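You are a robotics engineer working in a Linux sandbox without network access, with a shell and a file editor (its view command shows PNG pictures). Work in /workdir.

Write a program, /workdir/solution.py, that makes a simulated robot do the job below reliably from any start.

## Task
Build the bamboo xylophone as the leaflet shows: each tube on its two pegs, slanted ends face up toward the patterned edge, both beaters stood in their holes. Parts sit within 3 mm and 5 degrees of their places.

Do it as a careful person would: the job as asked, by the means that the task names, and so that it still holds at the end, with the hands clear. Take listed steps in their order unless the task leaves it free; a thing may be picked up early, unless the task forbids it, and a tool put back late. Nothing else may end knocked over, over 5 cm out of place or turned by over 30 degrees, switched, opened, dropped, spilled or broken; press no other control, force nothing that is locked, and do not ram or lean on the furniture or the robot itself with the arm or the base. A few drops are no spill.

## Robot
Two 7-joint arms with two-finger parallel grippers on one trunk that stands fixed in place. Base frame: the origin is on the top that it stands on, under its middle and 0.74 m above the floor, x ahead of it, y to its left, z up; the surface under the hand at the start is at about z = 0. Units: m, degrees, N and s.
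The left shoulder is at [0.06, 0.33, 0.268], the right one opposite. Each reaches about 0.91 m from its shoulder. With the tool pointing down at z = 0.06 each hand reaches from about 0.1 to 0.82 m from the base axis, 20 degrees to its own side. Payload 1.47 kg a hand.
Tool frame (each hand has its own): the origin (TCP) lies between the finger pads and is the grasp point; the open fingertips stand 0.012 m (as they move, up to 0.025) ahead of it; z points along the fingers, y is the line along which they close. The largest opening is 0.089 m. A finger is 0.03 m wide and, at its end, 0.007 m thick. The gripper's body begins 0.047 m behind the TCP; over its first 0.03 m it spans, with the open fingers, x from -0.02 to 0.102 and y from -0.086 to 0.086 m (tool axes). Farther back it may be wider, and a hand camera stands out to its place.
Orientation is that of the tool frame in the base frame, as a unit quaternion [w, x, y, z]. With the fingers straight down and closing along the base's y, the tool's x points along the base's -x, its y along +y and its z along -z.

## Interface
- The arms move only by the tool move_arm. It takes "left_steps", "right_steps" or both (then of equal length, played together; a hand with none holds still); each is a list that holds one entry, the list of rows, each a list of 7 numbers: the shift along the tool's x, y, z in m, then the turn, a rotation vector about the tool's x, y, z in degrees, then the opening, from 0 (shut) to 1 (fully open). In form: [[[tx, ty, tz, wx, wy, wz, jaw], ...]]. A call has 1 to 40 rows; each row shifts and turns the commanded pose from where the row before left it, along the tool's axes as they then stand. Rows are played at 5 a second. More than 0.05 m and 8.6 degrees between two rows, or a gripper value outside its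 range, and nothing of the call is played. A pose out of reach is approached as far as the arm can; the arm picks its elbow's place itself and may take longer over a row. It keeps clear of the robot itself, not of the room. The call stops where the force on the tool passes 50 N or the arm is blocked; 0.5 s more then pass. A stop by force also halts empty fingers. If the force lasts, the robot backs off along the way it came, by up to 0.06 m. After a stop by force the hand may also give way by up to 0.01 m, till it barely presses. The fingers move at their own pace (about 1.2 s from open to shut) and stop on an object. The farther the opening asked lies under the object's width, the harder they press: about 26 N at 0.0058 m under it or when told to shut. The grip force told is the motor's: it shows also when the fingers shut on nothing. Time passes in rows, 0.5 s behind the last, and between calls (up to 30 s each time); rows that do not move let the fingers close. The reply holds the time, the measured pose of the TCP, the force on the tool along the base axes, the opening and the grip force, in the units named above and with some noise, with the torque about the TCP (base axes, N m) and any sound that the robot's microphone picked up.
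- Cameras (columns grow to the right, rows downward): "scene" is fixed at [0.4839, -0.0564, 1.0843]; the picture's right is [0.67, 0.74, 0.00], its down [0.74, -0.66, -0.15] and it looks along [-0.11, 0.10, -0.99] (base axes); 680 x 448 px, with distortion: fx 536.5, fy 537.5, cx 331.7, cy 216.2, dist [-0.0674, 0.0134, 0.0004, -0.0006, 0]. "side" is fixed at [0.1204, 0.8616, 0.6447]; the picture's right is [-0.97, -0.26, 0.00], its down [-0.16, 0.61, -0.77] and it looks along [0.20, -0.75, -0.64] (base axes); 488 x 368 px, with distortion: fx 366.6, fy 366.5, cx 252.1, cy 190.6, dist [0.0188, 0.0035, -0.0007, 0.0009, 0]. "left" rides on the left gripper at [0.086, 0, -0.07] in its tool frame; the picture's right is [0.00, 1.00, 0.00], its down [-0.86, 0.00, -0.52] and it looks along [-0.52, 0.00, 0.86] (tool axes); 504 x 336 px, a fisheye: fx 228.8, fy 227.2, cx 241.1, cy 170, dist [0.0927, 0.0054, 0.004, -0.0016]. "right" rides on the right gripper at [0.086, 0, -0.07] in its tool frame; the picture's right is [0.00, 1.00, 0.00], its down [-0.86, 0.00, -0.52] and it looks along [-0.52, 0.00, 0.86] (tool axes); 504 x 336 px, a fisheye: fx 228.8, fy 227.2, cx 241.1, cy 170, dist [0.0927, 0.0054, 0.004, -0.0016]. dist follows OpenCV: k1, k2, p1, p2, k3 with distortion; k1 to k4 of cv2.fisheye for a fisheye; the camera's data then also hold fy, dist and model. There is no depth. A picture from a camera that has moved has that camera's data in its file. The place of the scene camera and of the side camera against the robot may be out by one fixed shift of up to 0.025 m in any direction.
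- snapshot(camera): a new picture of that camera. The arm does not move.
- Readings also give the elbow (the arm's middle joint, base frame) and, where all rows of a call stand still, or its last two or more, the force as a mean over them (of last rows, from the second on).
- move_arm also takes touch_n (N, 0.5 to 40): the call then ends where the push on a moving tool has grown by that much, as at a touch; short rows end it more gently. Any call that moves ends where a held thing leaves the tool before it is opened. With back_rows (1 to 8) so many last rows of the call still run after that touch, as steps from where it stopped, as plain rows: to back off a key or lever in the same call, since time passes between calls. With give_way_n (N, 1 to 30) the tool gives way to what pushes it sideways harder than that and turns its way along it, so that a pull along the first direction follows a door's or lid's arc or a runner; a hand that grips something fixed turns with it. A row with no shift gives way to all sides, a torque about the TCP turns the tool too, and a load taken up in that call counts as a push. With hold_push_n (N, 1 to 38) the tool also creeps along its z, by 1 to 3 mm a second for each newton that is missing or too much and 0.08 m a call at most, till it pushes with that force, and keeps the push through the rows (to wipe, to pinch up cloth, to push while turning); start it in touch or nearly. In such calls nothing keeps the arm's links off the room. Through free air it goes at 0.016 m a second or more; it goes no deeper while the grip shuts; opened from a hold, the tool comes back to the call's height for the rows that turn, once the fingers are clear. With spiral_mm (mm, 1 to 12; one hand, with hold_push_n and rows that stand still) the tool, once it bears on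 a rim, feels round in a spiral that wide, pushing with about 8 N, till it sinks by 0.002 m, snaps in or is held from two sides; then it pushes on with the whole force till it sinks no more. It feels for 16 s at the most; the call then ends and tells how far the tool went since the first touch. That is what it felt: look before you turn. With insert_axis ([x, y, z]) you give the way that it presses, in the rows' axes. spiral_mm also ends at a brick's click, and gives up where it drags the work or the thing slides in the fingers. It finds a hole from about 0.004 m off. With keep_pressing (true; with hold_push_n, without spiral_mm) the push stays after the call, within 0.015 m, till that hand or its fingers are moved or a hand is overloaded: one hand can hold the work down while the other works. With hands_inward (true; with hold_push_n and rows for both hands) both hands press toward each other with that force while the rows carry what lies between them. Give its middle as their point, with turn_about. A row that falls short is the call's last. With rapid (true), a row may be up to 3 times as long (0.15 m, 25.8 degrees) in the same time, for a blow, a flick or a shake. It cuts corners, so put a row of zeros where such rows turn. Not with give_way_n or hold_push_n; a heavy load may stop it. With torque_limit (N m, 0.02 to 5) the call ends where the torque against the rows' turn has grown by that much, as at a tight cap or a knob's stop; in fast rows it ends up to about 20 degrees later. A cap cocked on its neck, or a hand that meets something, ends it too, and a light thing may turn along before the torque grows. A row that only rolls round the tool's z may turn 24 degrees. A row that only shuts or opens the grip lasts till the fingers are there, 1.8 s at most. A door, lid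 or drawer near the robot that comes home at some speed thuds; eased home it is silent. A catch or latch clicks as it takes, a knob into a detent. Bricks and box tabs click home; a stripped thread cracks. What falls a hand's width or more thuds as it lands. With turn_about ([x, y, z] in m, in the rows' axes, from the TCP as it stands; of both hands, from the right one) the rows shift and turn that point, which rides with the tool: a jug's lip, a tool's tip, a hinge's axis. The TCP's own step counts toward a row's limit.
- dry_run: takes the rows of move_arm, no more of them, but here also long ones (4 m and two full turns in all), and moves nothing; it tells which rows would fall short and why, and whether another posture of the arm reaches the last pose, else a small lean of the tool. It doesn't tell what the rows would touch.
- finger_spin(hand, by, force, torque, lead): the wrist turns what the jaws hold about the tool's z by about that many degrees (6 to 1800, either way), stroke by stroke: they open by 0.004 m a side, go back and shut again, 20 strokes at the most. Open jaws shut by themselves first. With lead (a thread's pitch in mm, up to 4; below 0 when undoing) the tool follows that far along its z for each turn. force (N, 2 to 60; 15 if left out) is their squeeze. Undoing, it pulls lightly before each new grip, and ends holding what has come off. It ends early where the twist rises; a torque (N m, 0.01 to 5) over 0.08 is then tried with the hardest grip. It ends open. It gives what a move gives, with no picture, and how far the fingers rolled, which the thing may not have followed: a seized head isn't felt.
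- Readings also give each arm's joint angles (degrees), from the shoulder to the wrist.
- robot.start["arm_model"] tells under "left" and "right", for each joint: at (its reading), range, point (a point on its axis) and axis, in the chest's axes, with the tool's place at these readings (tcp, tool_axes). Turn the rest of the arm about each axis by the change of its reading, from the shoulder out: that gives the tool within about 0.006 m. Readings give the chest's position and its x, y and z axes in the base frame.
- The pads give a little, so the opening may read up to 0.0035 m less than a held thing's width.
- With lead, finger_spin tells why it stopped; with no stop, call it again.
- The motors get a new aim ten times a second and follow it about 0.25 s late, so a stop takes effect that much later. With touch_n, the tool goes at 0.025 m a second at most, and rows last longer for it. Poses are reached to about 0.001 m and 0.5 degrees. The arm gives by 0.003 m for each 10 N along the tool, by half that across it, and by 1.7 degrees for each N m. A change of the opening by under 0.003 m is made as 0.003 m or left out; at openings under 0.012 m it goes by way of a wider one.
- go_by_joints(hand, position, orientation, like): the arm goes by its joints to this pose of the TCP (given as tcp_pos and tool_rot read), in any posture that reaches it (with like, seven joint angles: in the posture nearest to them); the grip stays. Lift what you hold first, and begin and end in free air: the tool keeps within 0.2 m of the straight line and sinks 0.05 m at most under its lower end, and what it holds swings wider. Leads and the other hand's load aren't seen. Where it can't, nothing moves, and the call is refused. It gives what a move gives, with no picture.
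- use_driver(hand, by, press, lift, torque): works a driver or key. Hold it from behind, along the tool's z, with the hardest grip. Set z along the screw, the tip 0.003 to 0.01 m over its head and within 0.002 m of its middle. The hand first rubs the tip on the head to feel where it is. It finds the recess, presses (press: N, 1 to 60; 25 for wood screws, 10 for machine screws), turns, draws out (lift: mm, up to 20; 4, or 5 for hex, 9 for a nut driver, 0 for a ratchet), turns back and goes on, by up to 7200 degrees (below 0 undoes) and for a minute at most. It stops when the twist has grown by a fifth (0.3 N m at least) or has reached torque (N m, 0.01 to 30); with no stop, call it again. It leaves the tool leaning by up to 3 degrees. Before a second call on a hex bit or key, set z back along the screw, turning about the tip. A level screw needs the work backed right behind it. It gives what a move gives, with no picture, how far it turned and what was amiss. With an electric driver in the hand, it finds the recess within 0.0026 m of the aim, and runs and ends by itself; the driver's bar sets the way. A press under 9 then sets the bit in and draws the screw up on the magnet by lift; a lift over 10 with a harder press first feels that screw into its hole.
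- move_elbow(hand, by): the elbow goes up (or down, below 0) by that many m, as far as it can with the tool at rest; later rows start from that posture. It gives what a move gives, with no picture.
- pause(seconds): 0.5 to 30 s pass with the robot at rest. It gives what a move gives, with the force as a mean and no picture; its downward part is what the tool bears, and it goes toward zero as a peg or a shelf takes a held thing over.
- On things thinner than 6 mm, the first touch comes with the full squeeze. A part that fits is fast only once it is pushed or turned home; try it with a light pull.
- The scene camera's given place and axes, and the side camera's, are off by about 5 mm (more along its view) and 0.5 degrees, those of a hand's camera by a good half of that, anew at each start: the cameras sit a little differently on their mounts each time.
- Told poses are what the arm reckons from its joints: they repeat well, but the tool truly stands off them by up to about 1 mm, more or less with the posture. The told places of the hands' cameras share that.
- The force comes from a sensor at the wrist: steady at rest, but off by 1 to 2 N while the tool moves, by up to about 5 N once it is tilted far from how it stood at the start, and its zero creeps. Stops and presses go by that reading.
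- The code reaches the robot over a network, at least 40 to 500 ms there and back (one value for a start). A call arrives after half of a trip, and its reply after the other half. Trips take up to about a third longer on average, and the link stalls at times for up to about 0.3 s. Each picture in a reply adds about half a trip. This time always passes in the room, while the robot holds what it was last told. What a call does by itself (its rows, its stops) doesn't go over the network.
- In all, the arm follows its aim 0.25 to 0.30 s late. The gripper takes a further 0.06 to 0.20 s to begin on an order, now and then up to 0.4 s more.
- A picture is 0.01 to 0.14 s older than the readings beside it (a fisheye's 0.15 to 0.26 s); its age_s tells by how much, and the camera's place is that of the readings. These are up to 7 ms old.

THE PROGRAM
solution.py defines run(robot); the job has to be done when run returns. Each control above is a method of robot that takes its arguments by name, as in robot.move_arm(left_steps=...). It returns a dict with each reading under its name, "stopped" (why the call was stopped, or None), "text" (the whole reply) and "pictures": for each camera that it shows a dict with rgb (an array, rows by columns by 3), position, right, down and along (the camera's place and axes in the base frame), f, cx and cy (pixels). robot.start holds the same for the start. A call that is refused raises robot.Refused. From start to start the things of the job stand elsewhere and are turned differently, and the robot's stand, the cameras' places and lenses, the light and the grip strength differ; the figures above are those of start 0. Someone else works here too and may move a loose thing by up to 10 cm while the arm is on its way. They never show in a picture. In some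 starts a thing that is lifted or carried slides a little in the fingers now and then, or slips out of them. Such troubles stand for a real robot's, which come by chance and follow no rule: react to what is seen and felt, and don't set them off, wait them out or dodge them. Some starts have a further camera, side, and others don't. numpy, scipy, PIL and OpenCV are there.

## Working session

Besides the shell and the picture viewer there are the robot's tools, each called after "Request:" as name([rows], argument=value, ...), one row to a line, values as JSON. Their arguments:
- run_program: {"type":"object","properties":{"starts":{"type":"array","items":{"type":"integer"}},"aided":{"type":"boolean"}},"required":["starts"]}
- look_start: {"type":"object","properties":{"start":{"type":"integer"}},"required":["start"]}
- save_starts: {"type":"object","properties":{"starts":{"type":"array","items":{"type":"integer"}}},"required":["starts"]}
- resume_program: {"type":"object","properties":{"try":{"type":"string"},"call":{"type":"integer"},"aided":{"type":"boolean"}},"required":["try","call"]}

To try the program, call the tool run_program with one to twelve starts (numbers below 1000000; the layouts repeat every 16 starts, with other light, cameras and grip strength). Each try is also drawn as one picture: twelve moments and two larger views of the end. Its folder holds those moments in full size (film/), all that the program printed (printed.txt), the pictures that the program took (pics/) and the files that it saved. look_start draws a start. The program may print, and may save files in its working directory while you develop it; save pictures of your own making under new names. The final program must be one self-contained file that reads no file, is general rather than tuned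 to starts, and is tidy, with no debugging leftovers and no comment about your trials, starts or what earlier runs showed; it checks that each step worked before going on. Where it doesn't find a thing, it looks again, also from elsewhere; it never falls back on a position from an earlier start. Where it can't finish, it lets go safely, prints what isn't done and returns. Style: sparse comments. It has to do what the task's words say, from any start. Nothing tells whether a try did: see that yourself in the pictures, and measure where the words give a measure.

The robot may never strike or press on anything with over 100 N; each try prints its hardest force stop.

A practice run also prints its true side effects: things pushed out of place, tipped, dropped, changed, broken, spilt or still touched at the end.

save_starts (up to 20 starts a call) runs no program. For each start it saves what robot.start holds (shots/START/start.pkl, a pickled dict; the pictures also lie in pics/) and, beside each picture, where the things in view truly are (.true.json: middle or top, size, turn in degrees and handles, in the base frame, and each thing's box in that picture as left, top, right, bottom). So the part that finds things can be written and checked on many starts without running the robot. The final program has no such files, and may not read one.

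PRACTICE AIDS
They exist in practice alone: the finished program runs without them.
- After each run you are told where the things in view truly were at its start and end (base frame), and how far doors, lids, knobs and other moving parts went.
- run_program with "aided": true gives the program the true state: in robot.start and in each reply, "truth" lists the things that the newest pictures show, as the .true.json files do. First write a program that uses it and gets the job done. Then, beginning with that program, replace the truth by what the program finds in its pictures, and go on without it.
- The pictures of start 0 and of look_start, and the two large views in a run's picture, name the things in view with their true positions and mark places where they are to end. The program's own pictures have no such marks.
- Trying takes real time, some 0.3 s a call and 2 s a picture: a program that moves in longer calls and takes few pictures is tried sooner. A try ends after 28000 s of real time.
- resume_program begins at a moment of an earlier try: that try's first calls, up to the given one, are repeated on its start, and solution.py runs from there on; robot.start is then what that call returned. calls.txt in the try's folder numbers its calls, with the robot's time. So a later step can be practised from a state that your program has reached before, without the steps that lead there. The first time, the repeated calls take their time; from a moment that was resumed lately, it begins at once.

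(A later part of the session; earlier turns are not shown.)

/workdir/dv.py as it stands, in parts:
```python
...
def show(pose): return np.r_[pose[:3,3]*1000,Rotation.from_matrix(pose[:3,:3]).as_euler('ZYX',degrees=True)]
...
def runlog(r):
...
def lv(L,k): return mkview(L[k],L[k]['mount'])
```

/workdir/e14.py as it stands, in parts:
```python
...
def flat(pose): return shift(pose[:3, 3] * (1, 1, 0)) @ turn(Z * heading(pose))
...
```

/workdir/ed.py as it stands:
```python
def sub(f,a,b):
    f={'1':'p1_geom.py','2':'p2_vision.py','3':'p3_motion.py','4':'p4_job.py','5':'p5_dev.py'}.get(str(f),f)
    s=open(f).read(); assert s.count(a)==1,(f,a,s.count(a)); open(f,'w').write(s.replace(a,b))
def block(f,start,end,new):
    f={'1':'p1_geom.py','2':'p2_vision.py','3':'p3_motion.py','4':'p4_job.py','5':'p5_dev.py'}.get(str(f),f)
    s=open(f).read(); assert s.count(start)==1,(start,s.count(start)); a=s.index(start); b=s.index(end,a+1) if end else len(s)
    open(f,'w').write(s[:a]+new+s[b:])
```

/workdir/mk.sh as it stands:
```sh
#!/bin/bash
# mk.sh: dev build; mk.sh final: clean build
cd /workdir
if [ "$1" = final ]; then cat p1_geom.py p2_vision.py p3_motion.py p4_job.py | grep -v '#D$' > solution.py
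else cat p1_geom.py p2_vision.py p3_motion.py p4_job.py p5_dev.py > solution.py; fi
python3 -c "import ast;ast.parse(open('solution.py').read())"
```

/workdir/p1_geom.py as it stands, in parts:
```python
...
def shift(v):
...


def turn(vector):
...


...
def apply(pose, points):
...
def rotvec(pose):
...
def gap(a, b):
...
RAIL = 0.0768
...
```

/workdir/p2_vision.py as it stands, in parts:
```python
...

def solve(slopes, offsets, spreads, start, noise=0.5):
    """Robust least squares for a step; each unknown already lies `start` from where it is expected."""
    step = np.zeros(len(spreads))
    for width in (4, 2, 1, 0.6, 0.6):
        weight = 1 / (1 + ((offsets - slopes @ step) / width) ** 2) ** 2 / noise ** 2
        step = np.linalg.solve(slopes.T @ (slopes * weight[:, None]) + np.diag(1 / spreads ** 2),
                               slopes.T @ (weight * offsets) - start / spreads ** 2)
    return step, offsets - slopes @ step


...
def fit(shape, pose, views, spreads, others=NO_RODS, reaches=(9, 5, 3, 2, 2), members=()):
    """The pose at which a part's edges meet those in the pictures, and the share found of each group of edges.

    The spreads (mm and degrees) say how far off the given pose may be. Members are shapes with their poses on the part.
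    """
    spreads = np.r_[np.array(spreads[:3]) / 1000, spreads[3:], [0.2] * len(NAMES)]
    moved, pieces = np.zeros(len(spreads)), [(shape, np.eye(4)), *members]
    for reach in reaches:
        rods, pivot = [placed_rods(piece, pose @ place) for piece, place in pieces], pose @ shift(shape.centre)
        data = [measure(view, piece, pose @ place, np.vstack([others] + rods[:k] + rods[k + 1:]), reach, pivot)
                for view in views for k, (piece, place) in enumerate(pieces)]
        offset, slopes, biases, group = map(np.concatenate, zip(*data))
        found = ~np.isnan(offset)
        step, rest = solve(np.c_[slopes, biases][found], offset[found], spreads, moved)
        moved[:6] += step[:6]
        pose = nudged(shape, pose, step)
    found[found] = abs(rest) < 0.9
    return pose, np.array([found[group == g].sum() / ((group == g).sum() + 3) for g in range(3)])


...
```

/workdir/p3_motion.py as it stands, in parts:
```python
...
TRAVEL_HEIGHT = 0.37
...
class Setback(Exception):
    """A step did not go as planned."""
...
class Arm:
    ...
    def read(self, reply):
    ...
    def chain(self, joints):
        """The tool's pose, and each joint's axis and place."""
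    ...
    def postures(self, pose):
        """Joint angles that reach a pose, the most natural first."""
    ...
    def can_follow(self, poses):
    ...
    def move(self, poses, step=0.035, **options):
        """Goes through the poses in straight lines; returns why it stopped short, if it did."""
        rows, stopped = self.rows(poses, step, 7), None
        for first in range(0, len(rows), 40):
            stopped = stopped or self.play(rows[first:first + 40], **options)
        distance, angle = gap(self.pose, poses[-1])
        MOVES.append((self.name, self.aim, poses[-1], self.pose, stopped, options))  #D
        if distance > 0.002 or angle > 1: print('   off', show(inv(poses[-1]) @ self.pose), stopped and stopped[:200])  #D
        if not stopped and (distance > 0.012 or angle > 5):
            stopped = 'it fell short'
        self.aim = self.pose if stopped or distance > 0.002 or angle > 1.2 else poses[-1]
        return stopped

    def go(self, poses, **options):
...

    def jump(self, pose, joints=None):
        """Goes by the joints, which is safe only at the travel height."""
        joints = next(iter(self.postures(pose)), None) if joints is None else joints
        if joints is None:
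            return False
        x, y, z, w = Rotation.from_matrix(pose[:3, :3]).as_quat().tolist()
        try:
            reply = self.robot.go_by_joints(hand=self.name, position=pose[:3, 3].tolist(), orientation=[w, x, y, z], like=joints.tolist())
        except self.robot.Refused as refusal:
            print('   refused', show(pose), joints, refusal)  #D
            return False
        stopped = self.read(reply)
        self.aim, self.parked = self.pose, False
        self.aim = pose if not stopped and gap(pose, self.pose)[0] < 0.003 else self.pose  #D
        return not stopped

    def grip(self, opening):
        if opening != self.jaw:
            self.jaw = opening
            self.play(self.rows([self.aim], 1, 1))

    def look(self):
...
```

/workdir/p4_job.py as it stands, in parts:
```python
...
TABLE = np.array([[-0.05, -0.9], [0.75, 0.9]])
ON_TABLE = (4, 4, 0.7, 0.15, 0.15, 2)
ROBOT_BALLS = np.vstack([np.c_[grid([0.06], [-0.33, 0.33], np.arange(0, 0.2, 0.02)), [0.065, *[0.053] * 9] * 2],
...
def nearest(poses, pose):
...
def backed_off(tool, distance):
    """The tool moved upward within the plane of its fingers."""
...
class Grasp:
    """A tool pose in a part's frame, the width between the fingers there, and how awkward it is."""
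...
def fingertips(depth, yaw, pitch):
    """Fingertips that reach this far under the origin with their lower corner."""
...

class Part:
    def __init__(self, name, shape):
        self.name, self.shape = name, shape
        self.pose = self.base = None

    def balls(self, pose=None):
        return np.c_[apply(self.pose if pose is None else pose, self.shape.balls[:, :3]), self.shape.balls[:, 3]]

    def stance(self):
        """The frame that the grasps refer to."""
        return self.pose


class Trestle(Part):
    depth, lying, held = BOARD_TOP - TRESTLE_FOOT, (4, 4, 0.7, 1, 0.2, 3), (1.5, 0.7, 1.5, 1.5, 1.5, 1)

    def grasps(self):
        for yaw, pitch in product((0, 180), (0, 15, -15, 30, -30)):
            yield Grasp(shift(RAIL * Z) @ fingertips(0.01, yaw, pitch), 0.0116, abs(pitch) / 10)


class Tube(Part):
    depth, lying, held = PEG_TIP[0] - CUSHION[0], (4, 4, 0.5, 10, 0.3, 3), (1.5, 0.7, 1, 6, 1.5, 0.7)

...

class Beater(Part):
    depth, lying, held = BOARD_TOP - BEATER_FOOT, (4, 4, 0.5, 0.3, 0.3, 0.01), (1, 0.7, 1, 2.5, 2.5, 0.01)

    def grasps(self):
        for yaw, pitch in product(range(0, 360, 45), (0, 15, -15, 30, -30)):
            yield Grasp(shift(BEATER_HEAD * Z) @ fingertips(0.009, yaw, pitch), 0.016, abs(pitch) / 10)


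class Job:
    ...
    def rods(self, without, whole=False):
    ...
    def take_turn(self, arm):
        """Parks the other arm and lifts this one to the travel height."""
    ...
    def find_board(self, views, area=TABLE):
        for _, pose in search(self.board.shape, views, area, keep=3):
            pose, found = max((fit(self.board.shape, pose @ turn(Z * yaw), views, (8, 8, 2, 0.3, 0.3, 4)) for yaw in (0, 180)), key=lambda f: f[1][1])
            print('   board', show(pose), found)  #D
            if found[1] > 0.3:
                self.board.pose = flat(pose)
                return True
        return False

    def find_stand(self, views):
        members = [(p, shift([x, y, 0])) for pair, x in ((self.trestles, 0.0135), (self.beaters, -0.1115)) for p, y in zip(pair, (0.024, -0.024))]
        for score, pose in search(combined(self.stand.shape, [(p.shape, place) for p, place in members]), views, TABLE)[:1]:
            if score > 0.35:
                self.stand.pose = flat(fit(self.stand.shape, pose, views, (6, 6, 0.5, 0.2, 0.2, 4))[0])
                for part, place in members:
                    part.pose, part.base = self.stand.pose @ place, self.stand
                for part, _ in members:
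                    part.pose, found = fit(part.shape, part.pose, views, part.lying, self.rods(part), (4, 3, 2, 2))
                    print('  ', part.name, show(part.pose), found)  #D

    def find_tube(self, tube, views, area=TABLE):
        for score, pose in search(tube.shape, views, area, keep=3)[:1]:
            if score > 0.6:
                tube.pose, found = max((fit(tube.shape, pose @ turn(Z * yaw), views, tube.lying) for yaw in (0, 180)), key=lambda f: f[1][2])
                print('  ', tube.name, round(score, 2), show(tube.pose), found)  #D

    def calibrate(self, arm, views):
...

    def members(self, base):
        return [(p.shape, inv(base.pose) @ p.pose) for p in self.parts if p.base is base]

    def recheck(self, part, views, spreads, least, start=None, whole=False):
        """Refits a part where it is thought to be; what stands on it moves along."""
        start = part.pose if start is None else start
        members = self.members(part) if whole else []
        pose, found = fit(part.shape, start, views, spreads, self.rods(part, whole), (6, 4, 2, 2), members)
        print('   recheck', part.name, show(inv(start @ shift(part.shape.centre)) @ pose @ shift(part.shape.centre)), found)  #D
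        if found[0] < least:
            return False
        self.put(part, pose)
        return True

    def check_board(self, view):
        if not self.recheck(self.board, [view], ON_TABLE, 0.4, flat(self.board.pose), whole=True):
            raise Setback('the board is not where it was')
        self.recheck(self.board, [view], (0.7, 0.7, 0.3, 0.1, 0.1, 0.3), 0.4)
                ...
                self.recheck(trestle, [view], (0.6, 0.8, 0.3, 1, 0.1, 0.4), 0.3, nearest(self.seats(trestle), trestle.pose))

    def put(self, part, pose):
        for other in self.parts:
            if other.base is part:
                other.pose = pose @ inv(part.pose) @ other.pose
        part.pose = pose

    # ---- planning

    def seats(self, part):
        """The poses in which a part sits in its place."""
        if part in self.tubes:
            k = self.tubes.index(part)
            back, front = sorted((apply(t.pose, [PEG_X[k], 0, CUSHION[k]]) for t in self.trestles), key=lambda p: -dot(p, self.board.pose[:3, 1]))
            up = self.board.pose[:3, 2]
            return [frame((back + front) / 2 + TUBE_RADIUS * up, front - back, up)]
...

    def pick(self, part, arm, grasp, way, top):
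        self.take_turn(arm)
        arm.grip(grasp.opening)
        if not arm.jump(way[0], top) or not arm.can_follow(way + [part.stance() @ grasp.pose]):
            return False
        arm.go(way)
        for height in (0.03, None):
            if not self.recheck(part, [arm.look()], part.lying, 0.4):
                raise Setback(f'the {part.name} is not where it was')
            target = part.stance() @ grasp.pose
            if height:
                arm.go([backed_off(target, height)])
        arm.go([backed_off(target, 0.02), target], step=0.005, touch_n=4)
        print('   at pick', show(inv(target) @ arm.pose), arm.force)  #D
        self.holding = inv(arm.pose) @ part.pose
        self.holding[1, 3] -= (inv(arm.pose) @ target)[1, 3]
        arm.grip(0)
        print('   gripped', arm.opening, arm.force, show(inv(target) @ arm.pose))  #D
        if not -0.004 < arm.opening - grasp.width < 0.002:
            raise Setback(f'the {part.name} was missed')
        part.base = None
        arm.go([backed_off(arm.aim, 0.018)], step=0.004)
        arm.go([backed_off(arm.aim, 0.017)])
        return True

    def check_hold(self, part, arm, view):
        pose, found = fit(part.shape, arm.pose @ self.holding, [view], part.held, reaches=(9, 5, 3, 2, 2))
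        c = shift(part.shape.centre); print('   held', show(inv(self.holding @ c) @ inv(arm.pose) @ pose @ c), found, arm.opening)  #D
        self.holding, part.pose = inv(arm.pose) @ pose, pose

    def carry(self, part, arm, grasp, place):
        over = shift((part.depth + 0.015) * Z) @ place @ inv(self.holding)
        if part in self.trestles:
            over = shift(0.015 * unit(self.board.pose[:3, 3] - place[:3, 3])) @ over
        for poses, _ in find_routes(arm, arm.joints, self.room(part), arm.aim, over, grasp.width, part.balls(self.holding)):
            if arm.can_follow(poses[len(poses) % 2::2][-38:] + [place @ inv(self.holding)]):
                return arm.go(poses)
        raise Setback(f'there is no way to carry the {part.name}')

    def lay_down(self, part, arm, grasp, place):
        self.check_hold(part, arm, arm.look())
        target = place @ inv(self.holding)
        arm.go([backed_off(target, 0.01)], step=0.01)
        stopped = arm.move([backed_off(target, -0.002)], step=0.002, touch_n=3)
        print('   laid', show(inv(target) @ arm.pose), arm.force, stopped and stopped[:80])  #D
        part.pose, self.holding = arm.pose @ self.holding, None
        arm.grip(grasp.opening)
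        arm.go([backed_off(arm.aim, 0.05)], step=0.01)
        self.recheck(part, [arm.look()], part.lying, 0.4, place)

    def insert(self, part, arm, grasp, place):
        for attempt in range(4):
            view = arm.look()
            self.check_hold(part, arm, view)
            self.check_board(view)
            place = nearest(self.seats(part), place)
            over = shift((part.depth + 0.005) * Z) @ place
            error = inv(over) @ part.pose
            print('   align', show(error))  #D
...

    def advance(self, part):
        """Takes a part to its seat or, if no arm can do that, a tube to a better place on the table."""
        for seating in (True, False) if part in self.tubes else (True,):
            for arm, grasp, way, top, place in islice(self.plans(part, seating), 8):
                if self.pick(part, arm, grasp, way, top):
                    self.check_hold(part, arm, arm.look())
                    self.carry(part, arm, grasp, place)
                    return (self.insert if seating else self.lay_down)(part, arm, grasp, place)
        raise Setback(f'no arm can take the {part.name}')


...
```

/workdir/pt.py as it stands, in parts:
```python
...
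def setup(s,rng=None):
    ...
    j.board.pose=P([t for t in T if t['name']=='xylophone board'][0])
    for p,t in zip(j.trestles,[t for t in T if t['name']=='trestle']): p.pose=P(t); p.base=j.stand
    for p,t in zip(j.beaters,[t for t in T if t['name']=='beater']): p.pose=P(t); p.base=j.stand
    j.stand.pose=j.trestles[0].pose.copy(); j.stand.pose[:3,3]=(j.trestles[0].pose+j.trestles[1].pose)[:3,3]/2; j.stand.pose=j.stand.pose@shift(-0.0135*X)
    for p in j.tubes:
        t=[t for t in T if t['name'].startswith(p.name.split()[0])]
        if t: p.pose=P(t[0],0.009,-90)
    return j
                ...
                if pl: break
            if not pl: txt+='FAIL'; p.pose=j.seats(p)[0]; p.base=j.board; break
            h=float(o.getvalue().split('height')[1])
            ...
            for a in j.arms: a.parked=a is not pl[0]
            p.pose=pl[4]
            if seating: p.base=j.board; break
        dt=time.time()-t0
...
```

View /workdir/v/o.png

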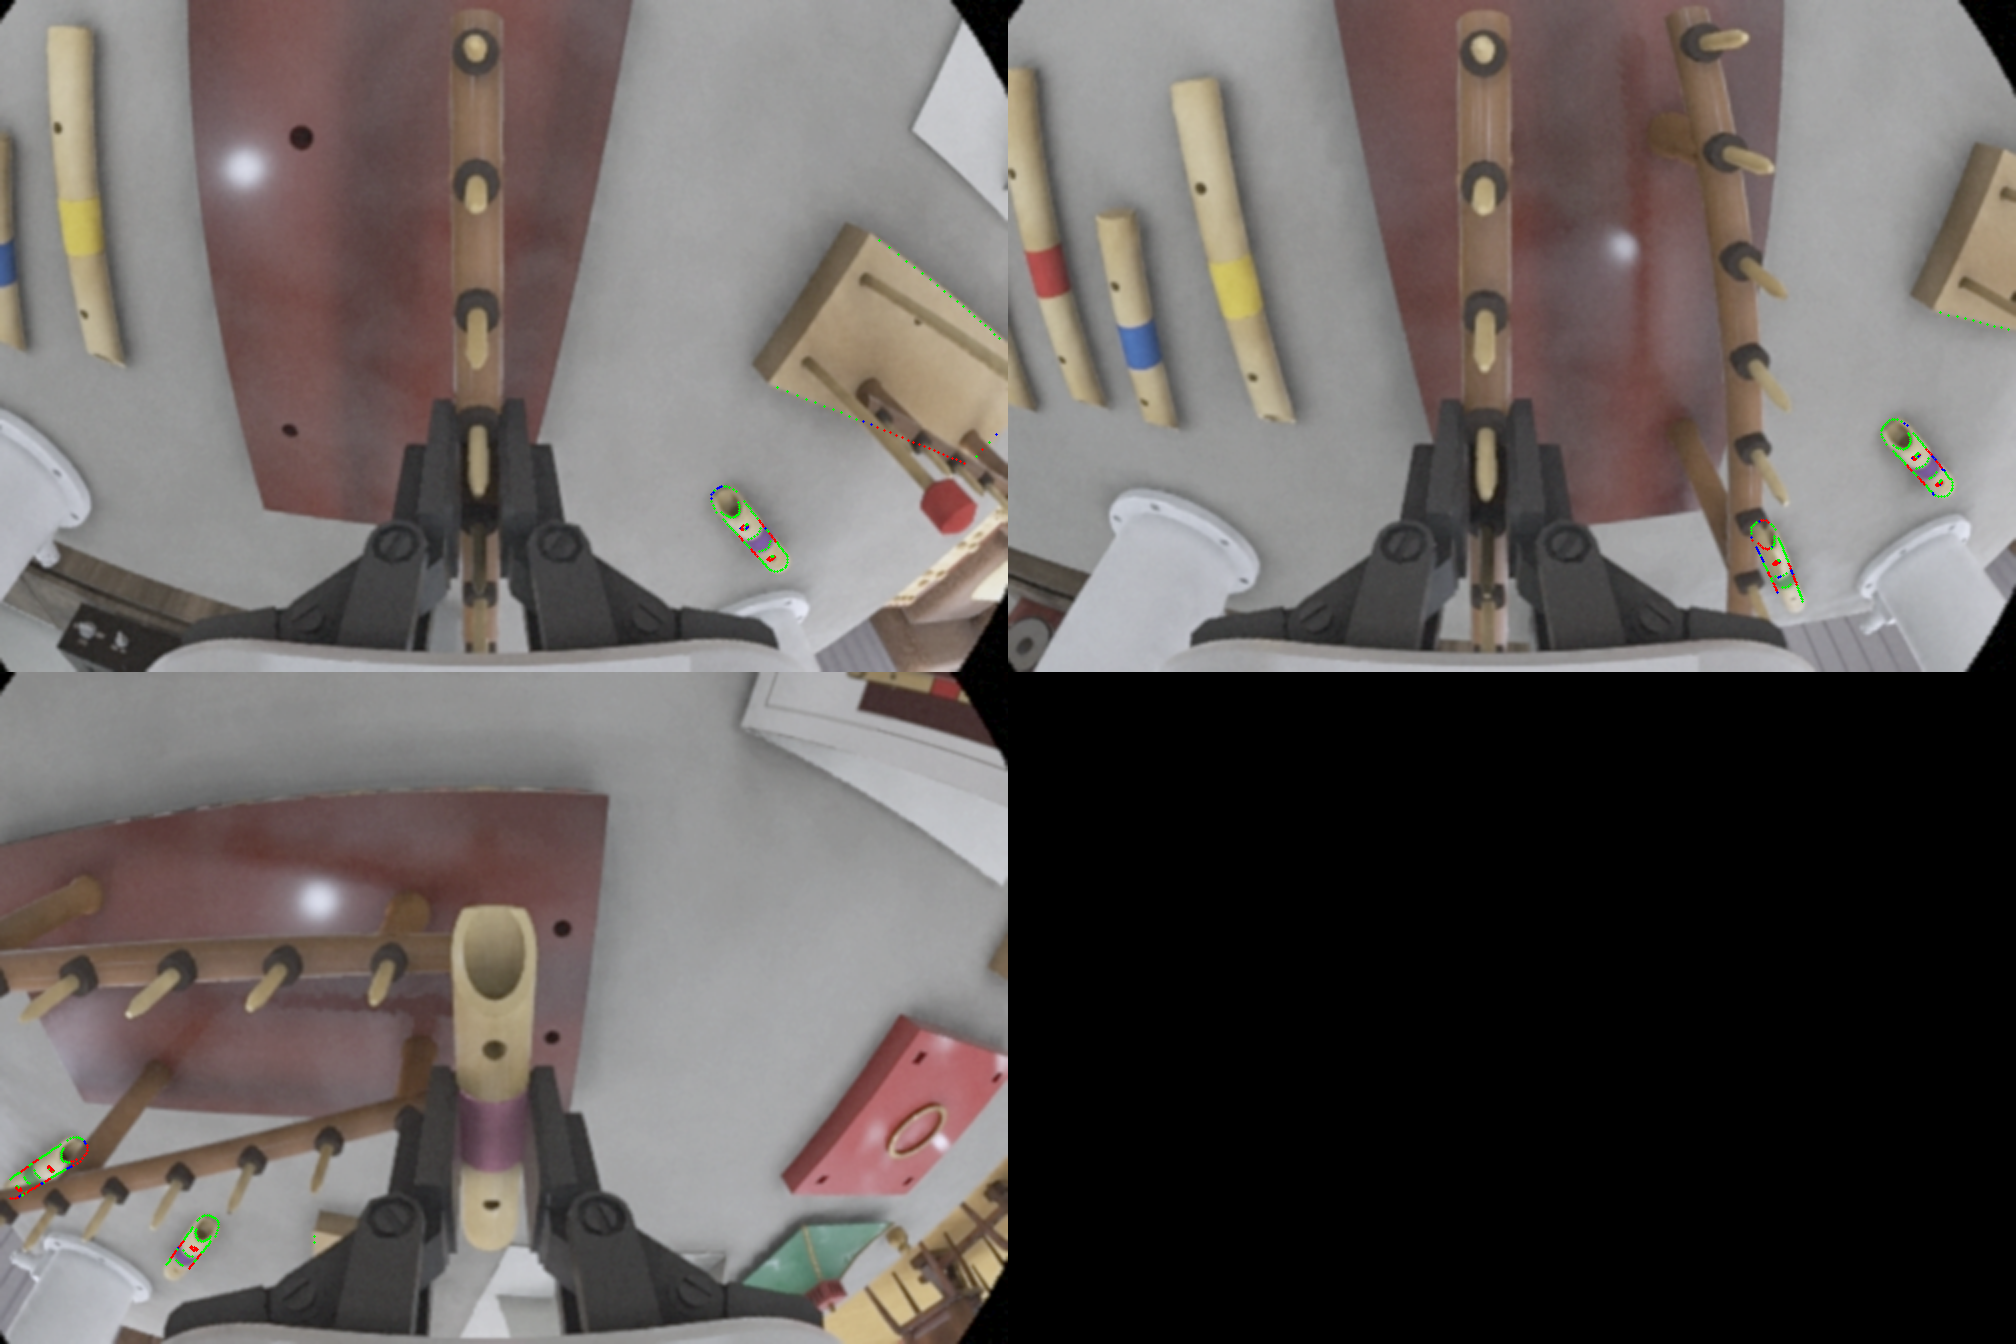

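```bash
cd /workdir && cp p4_job.py p4_old.py && python3 - <<'E'
from ed import *
sub(2,"step, rest = solve(np.c_[slopes, biases][found], offset[found], spreads, moved)",
      "step, rest = solve(np.c_[slopes, biases][found], offset[found], spreads, moved, max(0.5, 0.05 * found.sum() ** 0.5))")
sub(2,"def solve(slopes, offsets, spreads, start, noise=0.5):","def solve(slopes, offsets, spreads, start, noise):")
block(3,"    def jump(self, pose, joints=None):","    def grip(self",'''    def jump(self, pose, joints=None, halve=True):
        """Goes by the joints, which is safe only at the travel height."""
        joints = next(iter(self.postures(pose)), None) if joints is None else joints
        if joints is None:
            return False
        x, y, z, w = Rotation.from_matrix(pose[:3, :3]).as_quat().tolist()
        try:
            reply = self.robot.go_by_joints(hand=self.name, position=pose[:3, 3].tolist(), orientation=[w, x, y, z], like=joints.tolist())
        except self.robot.Refused as refusal:
            print('   refused', show(pose), joints, refusal)  #D
            middle = (self.joints + joints) / 2
            halfway = self.chain(middle)[0]
            halfway[2, 3] = max(halfway[2, 3], TRAVEL_HEIGHT)
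            return halve and self.jump(halfway, middle, False) and self.jump(pose, joints, False)
        stopped = self.read(reply)
        self.aim, self.parked = self.pose, False
        self.aim = pose if not stopped and gap(pose, self.pose)[0] < 0.003 else self.pose  #D
        return not stopped

''')
E
grep -n "self.aim = pose if not stopped" p3_motion.py
```

```text
200:        self.aim = pose if not stopped and gap(pose, self.pose)[0] < 0.003 else self.pose  #D
```

```bash
cd /workdir && cat > e18.py <<'E'
from dv import *
for run in ('008_start1','008_start2','008_start5'):
    L=runlog(run)
    for k in range(0,16):
        v=lv(L,k); print(run[-1],k,L[k]['name'][0],show(v.tool)[2].round(),(v.tool-L[k]['aim'])[:3,3]*1000, rotvec(v.tool@inv(L[k]['aim'])))
E
python3 e18.py
```

```text
1 0 r 376.0 [-0.5   0.06  0.29] [ 0.16 -0.02  0.08]
1 1 r 375.0 [-0.1   0.06 -0.31] [ 0.08  0.14 -0.21]
1 2 r 376.0 [ 0.1  -0.14  0.09] [ 0.   -0.13 -0.12]
1 3 r 376.0 [-0.4   0.26  0.09] [0.   0.13 0.12]
1 4 l 375.0 [ 0.    0.24 -0.31] [ 0.08 -0.21  0.14]
1 5 l 376.0 [ 0.4  -0.06  0.19] [-0.1  -0.19  0.22]
1 6 l 376.0 [ 0.4  -0.96  0.09] [-0.   -0.06 -0.23]
1 7 l 375.0 [ 0.7  -1.46 -0.41] [ 0.16 -0.18 -0.03]
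1 8 l 370.0 [0.86 0.28 0.5 ] [ 0.23 -0.11 -0.11]
1 9 l 150.0 [0.26 0.28 0.2 ] [ 0.23 -0.11 -0.11]
1 10 l 370.0 [ 0.46  0.28 -0.4 ] [ 0.    0.11 -0.11]
1 11 l 150.0 [0.26 0.08 0.3 ] [ 0.    0.11 -0.11]
1 12 r 370.0 [ 0.02  0.19 -0.2 ] [-0.11  0.11 -0.  ]
1 13 r 150.0 [-0.18  0.19 -0.1 ] [-0.11  0.11 -0.11]
1 14 r 370.0 [-0.28 -0.21 -0.3 ] [ 0.11 -0.11  0.11]
1 15 r 150.0 [-0.18 -0.11  0.1 ] [ 0.11 -0.11  0.11]
2 0 r 376.0 [-0.1   0.06 -0.01] [-0.33 -0.16 -0.04]
2 1 r 376.0 [ 0.1  -0.44 -0.11] [ 0.   -0.13 -0.12]
2 2 r 376.0 [ 1.3   0.86 -0.21] [-0.18 -0.04  0.16]
2 3 l 376.0 [-0.2  -0.06 -0.01] [-0.08 -0.06  0.1 ]
2 4 l 376.0 [-0.5   0.04  0.09] [-0.    0.18  0.03]
2 5 l 376.0 [ 0.2   0.14 -0.01] [ 0.16 -0.02 -0.08]
2 6 l 376.0 [0.2  0.04 0.29] [ 0.08  0.21 -0.14]
2 7 l 370.0 [-0.39  0.13  0.  ] [ 0.    0.   -0.23]
2 8 l 150.0 [ 0.11  0.03 -0.3 ] [ 0.    0.   -0.23]
2 9 l 370.0 [-0.29  0.13 -0.3 ] [-0.11  0.11 -0.23]
2 10 l 150.0 [ 0.11  0.53 -0.1 ] [-0.11  0.11 -0.11]
2 11 r 370.0 [-0.24 -0.08  0.1 ] [ 0.11 -0.23 -0.23]
2 12 r 150.0 [0.06 0.02 0.3 ] [ 0.   -0.23 -0.34]
2 13 r 370.0 [ 0.06  0.12 -0.1 ] [-0.11  0.11  0.11]
2 14 r 150.0 [-0.44  0.32  0.1 ] [-0.11  0.11  0.  ]
2 15 r 142.0 [-0.54 -0.14  0.25] [ 0.03  0.01 -0.11]
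5 0 r 376.0 [-0.1   0.06 -0.01] [0.18 0.11 0.2 ]
5 1 r 375.0 [-0.2  -0.14 -0.31] [ 0.08 -0.14  0.21]
5 2 r 376.0 [0.   0.36 0.09] [ 0.   -0.13 -0.12]
5 3 r 376.0 [0.7  1.06 0.49] [-0.23  0.1  -0.06]
5 4 l 376.0 [ 0.1   0.04 -0.21] [-0.    0.18  0.03]
5 5 l 376.0 [-0.2   0.04  0.09] [-0.02  0.    0.  ]
5 6 l 376.0 [ 0.9  -0.76 -0.11] [ 0.08 -0.06  0.1 ]
5 7 l 375.0 [ 0.4  -0.96 -0.41] [-0.1   0.03 -0.18]
5 8 l 371.0 [0.17 0.56 0.6 ] [ 0.   -0.23 -0.11]
5 9 l 150.0 [ 0.57  0.66 -0.3 ] [ 0.   -0.23  0.  ]
5 10 l 370.0 [ 0.17  0.36 -0.1 ] [ 0.   -0.    0.11]
5 11 l 150.0 [0.57 0.56 0.5 ] [ 0.   -0.    0.11]
5 12 r 370.0 [ 0.31 -0.3  -0.2 ] [ 0.11  0.23 -0.11]
5 13 r 150.0 [-0.09 -0.4  -0.1 ] [-0.11  0.   -0.  ]
5 14 r 370.0 [ 0.31 -0.2  -0.2 ] [0.   0.11 0.  ]
5 15 r 150.0 [-0.39 -0.2   0.  ] [0.   0.11 0.  ]
```

```bash
cd /workdir && python3 - <<'E'
from ed import *
sub(3,"""        self.aim, self.parked = self.pose, False
        self.aim = pose if not stopped and gap(pose, self.pose)[0] < 0.003 else self.pose  #D
""","""        self.aim, self.parked = self.pose if stopped or gap(pose, self.pose)[0] > 0.003 else pose, False
""")
sub(4,"ON_TABLE = (4, 4, 0.7, 0.15, 0.15, 2)","""ON_TABLE = (4, 4, 0.5, 0.12, 0.12, 2)
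PROBES = 0.0013 * np.array([(0, 0), (0, 0), (1, 0), (-1, 0), (0, 1), (0, -1), (2, 0), (-2, 0), (1, 1), (-1, -1), (1, -1), (-1, 1)])""")
block(4,"class Part:","class Trestle(Part)",'''class Part:
    """A thing of the job. Its place is kept relative to the base that it sits on, if there is one."""

    def __init__(self, name, shape):
        self.name, self.shape = name, shape
        self.place = self.base = None

    @property
    def pose(self):
        return self.place if self.base is None else self.base.pose @ self.place

    def put(self, pose, base=None):
        self.place, self.base = pose if base is None else inv(base.pose) @ pose, base

    def balls(self, pose=None):
        return np.c_[apply(self.pose if pose is None else pose, self.shape.balls[:, :3]), self.shape.balls[:, 3]]

    def stance(self):
        """The frame that the grasps refer to."""
        return self.pose


''')
sub(4,"""            yield Grasp(shift(RAIL * Z) @ fingertips(0.01, yaw, pitch), 0.0116, abs(pitch) / 10)""",
"""            yield Grasp(shift(RAIL * Z) @ fingertips(0.01, yaw, pitch), 0.0116, abs(pitch) / 10 + (yaw == 180))""")
sub(4,"(4, 4, 0.5, 0.3, 0.3, 0.01), (1, 0.7, 1, 2.5, 2.5, 0.01)","(4, 4, 0.5, 0.5, 0.5, 0.01), (0.7, 0.7, 1, 2.5, 2.5, 0.01)")
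sub(4,"                self.board.pose = flat(pose)\n                return True","                self.board.put(flat(pose))\n                return True")
sub(4,"""                self.stand.pose = flat(fit(self.stand.shape, pose, views, (6, 6, 0.5, 0.2, 0.2, 4))[0])
                for part, place in members:
                    part.pose, part.base = self.stand.pose @ place, self.stand
                for part, _ in members:
                    part.pose, found = fit(part.shape, part.pose, views, part.lying, self.rods(part), (4, 3, 2, 2))
                    print('  ', part.name, show(part.pose), found)  #D
""","""                for part, place in members:
                    part.place, part.base = place, self.stand
                pose, found = fit(self.stand.shape, pose, views, (6, 6, 0.5, 0.2, 0.2, 4), members=self.members(self.stand))
                self.stand.put(flat(pose))
                print('   stand', show(pose), found)  #D
""")
sub(4,"""                tube.pose, found = max((fit(tube.shape, pose @ turn(Z * yaw), views, tube.lying) for yaw in (0, 180)), key=lambda f: f[1][2])
""","""                pose, found = max((fit(tube.shape, pose @ turn(Z * yaw), views, tube.lying) for yaw in (0, 180)), key=lambda f: f[1][2])
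                tube.put(pose)
""")
sub(4,"        self.board.pose = flat(pose)\n        for view in sum","        self.board.put(flat(pose))\n        for view in sum")
block(4,"    def members(self, base):","    # ---- planning",'''    def members(self, base):
        return [(p.shape, p.place) for p in self.parts if p.base is base]

    def refit(self, part, view, spreads, start=None, whole=False):
        """Where a part is in a picture, near where it is thought to be, or None if it doesn't show there."""
        start = part.pose if start is None else start
        pose, found = fit(part.shape, start, [view], spreads, self.rods(part, whole), (6, 4, 2, 2), self.members(part) if whole else [])
        print('   refit', part.name, show(inv(start @ shift(part.shape.centre)) @ pose @ shift(part.shape.centre)), found)  #D
        return pose if found[part.telling] > 0.45 else None

    def check_board(self, view, whole):
        pose = self.refit(self.board, view, ON_TABLE, flat(self.board.pose), whole)
        if pose is None:
            raise Setback('the board is not where it was')
        self.board.put(pose)

''')
sub(4,'''sits on, if there is one."""
''','''sits on, if there is one."""
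    telling = 0
''')
sub(4,"class Beater(Part):\n","class Beater(Part):\n    telling = 1\n")
block(4,"    def pick(self, part, arm, grasp, way, top):","    def carry(self",'''    def pick(self, part, arm, grasp, way, top):
        self.take_turn(arm)
        arm.grip(grasp.opening)
        if not arm.jump(way[0], top) or not arm.can_follow(way + [part.stance() @ grasp.pose]):
            return False
        arm.look()  #D
        arm.go(way)
        for height in (0.03, None):
            pose = self.refit(part, arm.look(), part.lying)
            if pose is None:
                raise Setback(f'the {part.name} is not where it was')
            part.put(pose, part.base)
            target = part.stance() @ grasp.pose
            if height:
                arm.go([backed_off(target, height)])
        arm.go([backed_off(target, 0.02), target], step=0.005, touch_n=4)
        print('   at pick', show(inv(target) @ arm.pose), arm.force)  #D
        self.holding = inv(arm.pose) @ part.pose
        self.holding[1, 3] -= (inv(arm.pose) @ target)[1, 3]
        arm.grip(0)
        print('   gripped', arm.opening, arm.force, show(inv(target) @ arm.pose))  #D
        if not -0.004 < arm.opening - grasp.width < 0.002:
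            raise Setback(f'the {part.name} was missed')
        part.put(part.pose)
        arm.go([backed_off(arm.aim, 0.018)], step=0.004)
        arm.go([backed_off(arm.aim, 0.017)])
        return True

    def check_hold(self, part, arm, view):
        if arm.opening < 0.005:
            raise Setback(f'the {part.name} slipped out')
        pose, found = fit(part.shape, arm.pose @ self.holding, [view], part.held, reaches=(9, 5, 3, 2, 2))
        c = shift(part.shape.centre); print('   held', show(inv(self.holding @ c) @ inv(arm.pose) @ pose @ c), found, arm.opening)  #D
        self.holding = inv(arm.pose) @ pose
        part.put(pose)

''')
sub(4,"""        part.pose, self.holding = arm.pose @ self.holding, None
        arm.grip(grasp.opening)
        arm.go([backed_off(arm.aim, 0.05)], step=0.01)
        self.recheck(part, [arm.look()], part.lying, 0.4, place)
""","""        part.put(place)
        self.let_go(arm, grasp.opening)
        self.refit(part, arm.look(), part.lying)  #D
""")
block(4,"    def insert(self, part, arm, grasp, place):","    def advance(self",'''    def let_go(self, arm, opening):
        arm.grip(opening)
        self.holding = None
        arm.go([backed_off(arm.aim, 0.05)], step=0.01)

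    def sight(self, part, arm, seat):
        """Measures the held part and its seat in one picture."""
        view = arm.look()
        self.check_hold(part, arm, view)
        self.check_board(view, part in self.tubes)
        seat = nearest(self.seats(part), seat)
        print('   align', show(inv(seat) @ part.pose))  #D
        return seat

    def insert(self, part, arm, grasp, seat):
        """Lowers a part into its seat; if it meets a rim, it is lifted and tried a little to the side."""
        seat, hover = self.sight(part, arm, seat), shift((part.depth + 0.004) * Z)
        arm.go([shift(0.002 * Z) @ hover @ seat @ inv(self.holding)], step=0.01)
        for x, y in PROBES:
            seat = self.sight(part, arm, seat)
            if apply(inv(seat) @ part.pose, part.shape.feet)[:, 2].max() - part.shape.feet[0, 2] < part.depth / 3:
                part.put(seat, self.board)
                self.let_go(arm, grasp.release)
                view = arm.look()  #D
                self.check_board(view, True)  #D
                self.refit(part, view, (1, 1, 1, 2, 2, 1))  #D
                return
            target = seat @ inv(self.holding)
            target = shift(x * np.cross(target[:3, 1], Z) + y * target[:3, 1]) @ target
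            arm.go([hover @ target], step=0.005)
            stopped = arm.move([shift(-0.002 * Z) @ target], step=0.0015, touch_n=3)
            print('   down', x, y, (arm.pose - target)[:3, 3] * 1000, arm.force, stopped and stopped[:80])  #D
        raise Setback(f'the {part.name} does not go into its seat')

''')
sub(3,"        if distance > 0.002 or angle > 1: print(","        if (distance > 0.002 or angle > 1) and not options.get('touch_n') == 3: print(")
E
./mk.sh && python3 pt.py 0 2>&1 | tail -3
```

```text
    j.board.pose=P([t for t in T if t['name']=='xylophone board'][0])
    ^^^^^^^^^^^^
AttributeError: property 'pose' of 'Part' object has no setter
```

```bash
cd /workdir && python3 - <<'E'
import re
s=open('pt.py').read()
s=s.replace("j.board.pose=P([t for t in T if t['name']=='xylophone board'][0])","j.board.put(P([t for t in T if t['name']=='xylophone board'][0]))")
s=s.replace("p.pose=P(t); p.base=j.stand","p.put(P(t))")
s=s.replace("j.stand.pose=j.trestles[0].pose.copy(); j.stand.pose[:3,3]=(j.trestles[0].pose+j.trestles[1].pose)[:3,3]/2; j.stand.pose=j.stand.pose@shift(-0.0135*X)","q=j.trestles[0].pose.copy(); q[:3,3]=(j.trestles[0].pose+j.trestles[1].pose)[:3,3]/2; j.stand.put(q@shift(-0.0135*X))\n    for p in j.trestles+j.beaters: p.put(p.pose,j.stand)")
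s=s.replace("if t: p.pose=P(t[0],0.009,-90)","if t: p.put(P(t[0],0.009,-90))")
s=s.replace("p.pose=j.seats(p)[0]; p.base=j.board; break","p.put(j.seats(p)[0],j.board); break")
s=s.replace("            p.pose=pl[4]\n            if seating: p.base=j.board; break","            p.put(pl[4],j.board if seating else None)\n            if seating: break")
open('pt.py','w').write(s)
E
python3 pt.py 1 3 7 2>&1 | tail -3
```

```text
1:  tre:l tre:l pin:l pur:l blu:r tea:l gre:l yel:r ora:l(2) red:r bea:r bea:r
3:  tre:l tre:l pin:l(2) pur:l blu:l tea:l gre:l yel:l ora:l(2) red:l bea:l bea:l
7:  tre:l tre:r pin:r pur:l blu:l tea:l(2) gre:l yel:l ora:l(2) red:l bea:l^0.26 bea:l^0.26
```

Request:
run_program(starts=[1,3,7,9])

```text
start 1: the program ran to its end; ended at 600 s after 471 calls; force stops 0; side effects: none; picture: runs/009_start1/film.png
truly, at the start (base frame, m): xylophone board middle [0.294, 0.071, 0.009], turned -168.0 degrees; trestle middle [0.333, -0.25, 0.07], turned -91.0 degrees; beater middle [0.337, -0.125, 0.063], turned -91.0 degrees; trestle middle [0.381, -0.251, 0.07], turned -91.0 degrees; beater middle [0.385, -0.126, 0.063], turned -91.0 degrees; pink banded bamboo tube middle [0.224, 0.576, 0.009], turned -109.0 degrees; purple banded bamboo tube middle [0.202, -0.208, 0.009], turned 152.0 degrees; blue banded bamboo tube middle [0.257, 0.286, 0.009], turned -96.0 degrees; teal banded bamboo tube middle [0.29, 0.483, 0.009], turned -91.0 degrees; green banded bamboo tube middle [0.074, -0.149, 0.009], turned 131.0 degrees; yellow banded bamboo tube middle [0.292, 0.222, 0.009], turned -85.0 degrees; orange banded bamboo tube middle [0.273, 0.403, 0.009], turned -99.0 degrees; red banded bamboo tube middle [0.295, 0.336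, 0.009], turned -95.0 degrees; lantern leaflet middle [0.551, -0.33, 0.133], turned 90.0 degrees; trestle stand middle [0.357, -0.237, 0.009], turned -91.0 degrees; grooved post middle [0.715, 0.225, 0.073], turned 90.0 degrees
truly, at the end (base frame, m): xylophone board middle [0.294, 0.071, 0.009], turned -168.0 degrees; trestle middle [0.284, 0.11, 0.07], turned -175.0 degrees; beater middle [0.338, -0.126, 0.063], turned -92.0 degrees; trestle middle [0.301, 0.032, 0.07], turned -161.0 degrees; beater middle [0.424, 0.074, 0.063], turned -78.0 degrees; pink banded bamboo tube middle [0.389, 0.092, 0.066], turned -168.0 degrees; purple banded bamboo tube middle [0.363, 0.086, 0.074], turned -168.0 degrees; blue banded bamboo tube middle [0.335, 0.08, 0.082], turned -168.0 degrees; teal banded bamboo tube middle [0.308, 0.074, 0.09], turned -168.0 degrees; green banded bamboo tube middle [0.28, 0.068, 0.098], turned -168.0 degrees; yellow banded bamboo tube middle [0.253, 0.062, 0.106], turned -168.0 degrees; orange banded bamboo tube middle [0.226, 0.056, 0.114], turned -168.0 degrees; red banded bamboo tube middle [0.198, 0.051, 0.122], turned -168.0 degrees; trestle stand middle [0.357, -0.237, 0.009], turned -92.0 degrees; lantern leaflet middle [0.551, -0.33, 0.133], turned 90.0 degrees; urn handle middle [0.27, 0.923, 0.045], turned -90.0 degrees
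Traceback (most recent call last):
<run_path>.Setback: the beater 2 is not where it was
cpu 48 pics 108

start 3: the program ran to its end; ended at 622 s after 485 calls; force stops 0; side effects: none; picture: runs/009_start3/film.png
truly, at the start (base frame, m): xylophone board middle [0.257, 0.079, 0.009], turned 164.0 degrees; trestle middle [0.329, -0.235, 0.07], turned -88.0 degrees; beater middle [0.326, -0.111, 0.063], turned -88.0 degrees; trestle middle [0.377, -0.234, 0.07], turned -88.0 degrees; beater middle [0.374, -0.109, 0.063], turned -88.0 degrees; pink banded bamboo tube middle [0.387, 0.403, 0.009], turned -75.0 degrees; purple banded bamboo tube middle [0.102, -0.178, 0.009], turned 27.0 degrees; blue banded bamboo tube middle [0.517, 0.078, 0.009], turned -124.0 degrees; teal banded bamboo tube middle [0.203, 0.577, 0.009], turned 109.0 degrees; green banded bamboo tube middle [0.275, -0.21, 0.009], turned 177.0 degrees; yellow banded bamboo tube middle [0.338, 0.311, 0.009], turned -111.0 degrees; orange banded bamboo tube middle [0.269, 0.459, 0.009], turned -90.0 degrees; red banded bamboo tube middle [0.246, 0.509, 0.009], turned -92.0 degrees; lantern leaflet middle [0.551, -0.28, 0.133], turned 90.0 degrees; trestle stand middle [0.352, -0.221, 0.009], turned -88.0 degrees; grooved post middle [0.715, 0.275, 0.073], turned 90.0 degrees
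truly, at the end (base frame, m): xylophone board middle [0.257, 0.079, 0.009], turned 164.0 degrees; trestle middle [0.267, 0.117, 0.07], turned 158.0 degrees; beater middle [0.373, 0.02, 0.063], turned -60.0 degrees; trestle middle [0.245, 0.04, 0.07], turned 171.0 degrees; beater middle [0.387, 0.069, 0.063], turned -61.0 degrees; pink banded bamboo tube middle [0.352, 0.052, 0.066], turned 164.0 degrees; purple banded bamboo tube middle [0.325, 0.059, 0.074], turned 165.0 degrees; blue banded bamboo tube middle [0.299, 0.067, 0.082], turned 164.0 degrees; teal banded bamboo tube middle [0.272, 0.075, 0.09], turned 164.0 degrees; green banded bamboo tube middle [0.245, 0.081, 0.098], turned 164.0 degrees; yellow banded bamboo tube middle [0.218, 0.089, 0.106], turned 165.0 degrees; orange banded bamboo tube middle [0.191, 0.096, 0.114], turned 164.0 degrees; red banded bamboo tube middle [0.163, 0.105, 0.122], turned 165.0 degrees; urn handle middle [0.27, 0.908, 0.045], turned -90.0 degrees

cpu 50 pics 114

start 7: the program ran to its end; ended at 355 s after 206 calls; force stops 0; side effects: none; picture: runs/009_start7/film.png
truly, at the start (base frame, m): xylophone board middle [0.405, 0.033, 0.009], turned 174.0 degrees; trestle middle [0.33, -0.287, 0.07], turned -101.0 degrees; beater middle [0.354, -0.165, 0.063], turned -101.0 degrees; trestle middle [0.377, -0.296, 0.07], turned -101.0 degrees; beater middle [0.401, -0.174, 0.063], turned -101.0 degrees; pink banded bamboo tube middle [0.16, 0.2, 0.009], turned -63.0 degrees; purple banded bamboo tube middle [0.205, -0.241, 0.009], turned 180.0 degrees; blue banded bamboo tube middle [0.327, 0.195, 0.009], turned 75.0 degrees; teal banded bamboo tube middle [0.259, 0.438, 0.009], turned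 -97.0 degrees; green banded bamboo tube middle [0.186, -0.019, 0.009], turned 32.0 degrees; yellow banded bamboo tube middle [0.346, 0.261, 0.009], turned -89.0 degrees; orange banded bamboo tube middle [0.165, 0.532, 0.009], turned 100.0 degrees; red banded bamboo tube middle [0.318, 0.37, 0.009], turned -79.0 degrees; lantern leaflet middle [0.551, -0.33, 0.133], turned 90.0 degrees; trestle stand middle [0.356, -0.278, 0.009], turned -101.0 degrees; xylophone leaflet middle [0.558, 0.381, 0.133], turned -93.0 degrees
truly, at the end (base frame, m): xylophone board middle [0.405, 0.033, 0.009], turned 174.0 degrees; trestle middle [0.408, 0.072, 0.07], turned 167.0 degrees; beater middle [0.354, -0.165, 0.063], turned -101.0 degrees; trestle middle [0.4, -0.007, 0.07], turned -179.0 degrees; beater middle [0.401, -0.174, 0.063], turned -101.0 degrees; pink banded bamboo tube middle [0.503, 0.023, 0.066], turned 174.0 degrees; purple banded bamboo tube middle [0.153, -0.21, 0.009], turned -4.0 degrees; blue banded bamboo tube middle [0.327, 0.195, 0.009], turned 75.0 degrees; teal banded bamboo tube middle [0.259, 0.438, 0.009], turned -97.0 degrees; green banded bamboo tube middle [0.186, -0.019, 0.009], turned 32.0 degrees; yellow banded bamboo tube middle [0.346, 0.261, 0.009], turned -89.0 degrees; orange banded bamboo tube middle [0.165, 0.532, 0.009], turned 100.0 degrees; red banded bamboo tube middle [0.318, 0.37, 0.009], turned -79.0 degrees; trestle stand middle [0.356, -0.278, 0.009], turned -101.0 degrees; lantern leaflet middle [0.551, -0.33, 0.133], turned 90.0 degrees
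Traceback (most recent call last):
<run_path>.Setback: the left arm stopped: stopped in row 6 (left hand): the held thing left the tool; the commanded pose is now the measured one
cpu 41 pics 44

start 9: the program ran to its end; ended at 536 s after 306 calls; force stops 0; side effects: none; picture: runs/009_start9/film.png
truly, at the start (base frame, m): xylophone board middle [0.452, -0.009, 0.009], turned 0.0 degrees; trestle middle [0.342, -0.331, 0.07], turned -94.0 degrees; beater middle [0.353, -0.207, 0.063], turned -94.0 degrees; trestle middle [0.39, -0.335, 0.07], turned -94.0 degrees; beater middle [0.401, -0.211, 0.063], turned -94.0 degrees; pink banded bamboo tube middle [0.312, 0.53, 0.009], turned -77.0 degrees; purple banded bamboo tube middle [0.216, -0.314, 0.009], turned -98.0 degrees; blue banded bamboo tube middle [0.244, 0.11, 0.009], turned -90.0 degrees; teal banded bamboo tube middle [0.252, 0.411, 0.009], turned -170.0 degrees; green banded bamboo tube middle [0.159, -0.155, 0.009], turned 0.0 degrees; yellow banded bamboo tube middle [0.209, -0.009, 0.009], turned 174.0 degrees; orange banded bamboo tube middle [0.264, 0.293, 0.009], turned -84.0 degrees; red banded bamboo tube middle [0.204, 0.231, 0.009], turned -98.0 degrees; trestle stand middle [0.367, -0.32, 0.009], turned -94.0 degrees; lantern leaflet middle [0.551, -0.38, 0.133], turned 90.0 degrees; lantern base middle [0.7, 0.0, 0.011], turned 90.0 degrees
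truly, at the end (base frame, m): xylophone board middle [0.452, -0.009, 0.009], turned 0.0 degrees; trestle middle [0.453, 0.031, 0.07], turned 6.0 degrees; beater middle [0.353, -0.207, 0.063], turned -94.0 degrees; trestle middle [0.453, -0.048, 0.07], turned -7.0 degrees; beater middle [0.4, -0.211, 0.063], turned -94.0 degrees; pink banded bamboo tube middle [0.353, -0.008, 0.066], turned 0.0 degrees; purple banded bamboo tube middle [0.381, -0.008, 0.074], turned 0.0 degrees; blue banded bamboo tube middle [0.409, -0.008, 0.082], turned 0.0 degrees; teal banded bamboo tube middle [0.437, -0.008, 0.09], turned -1.0 degrees; green banded bamboo tube middle [0.159, -0.217, 0.009], turned 0.0 degrees; yellow banded bamboo tube middle [0.209, -0.009, 0.009], turned 174.0 degrees; orange banded bamboo tube middle [0.264, 0.293, 0.009], turned -84.0 degrees; red banded bamboo tube middle [0.204, 0.231, 0.009], turned -98.0 degrees; trestle stand middle [0.367, -0.32, 0.009], turned -95.0 degrees
Traceback (most recent call last):
<run_path>.Setback: the green tube is not where it was
cpu 42 pics 67
```

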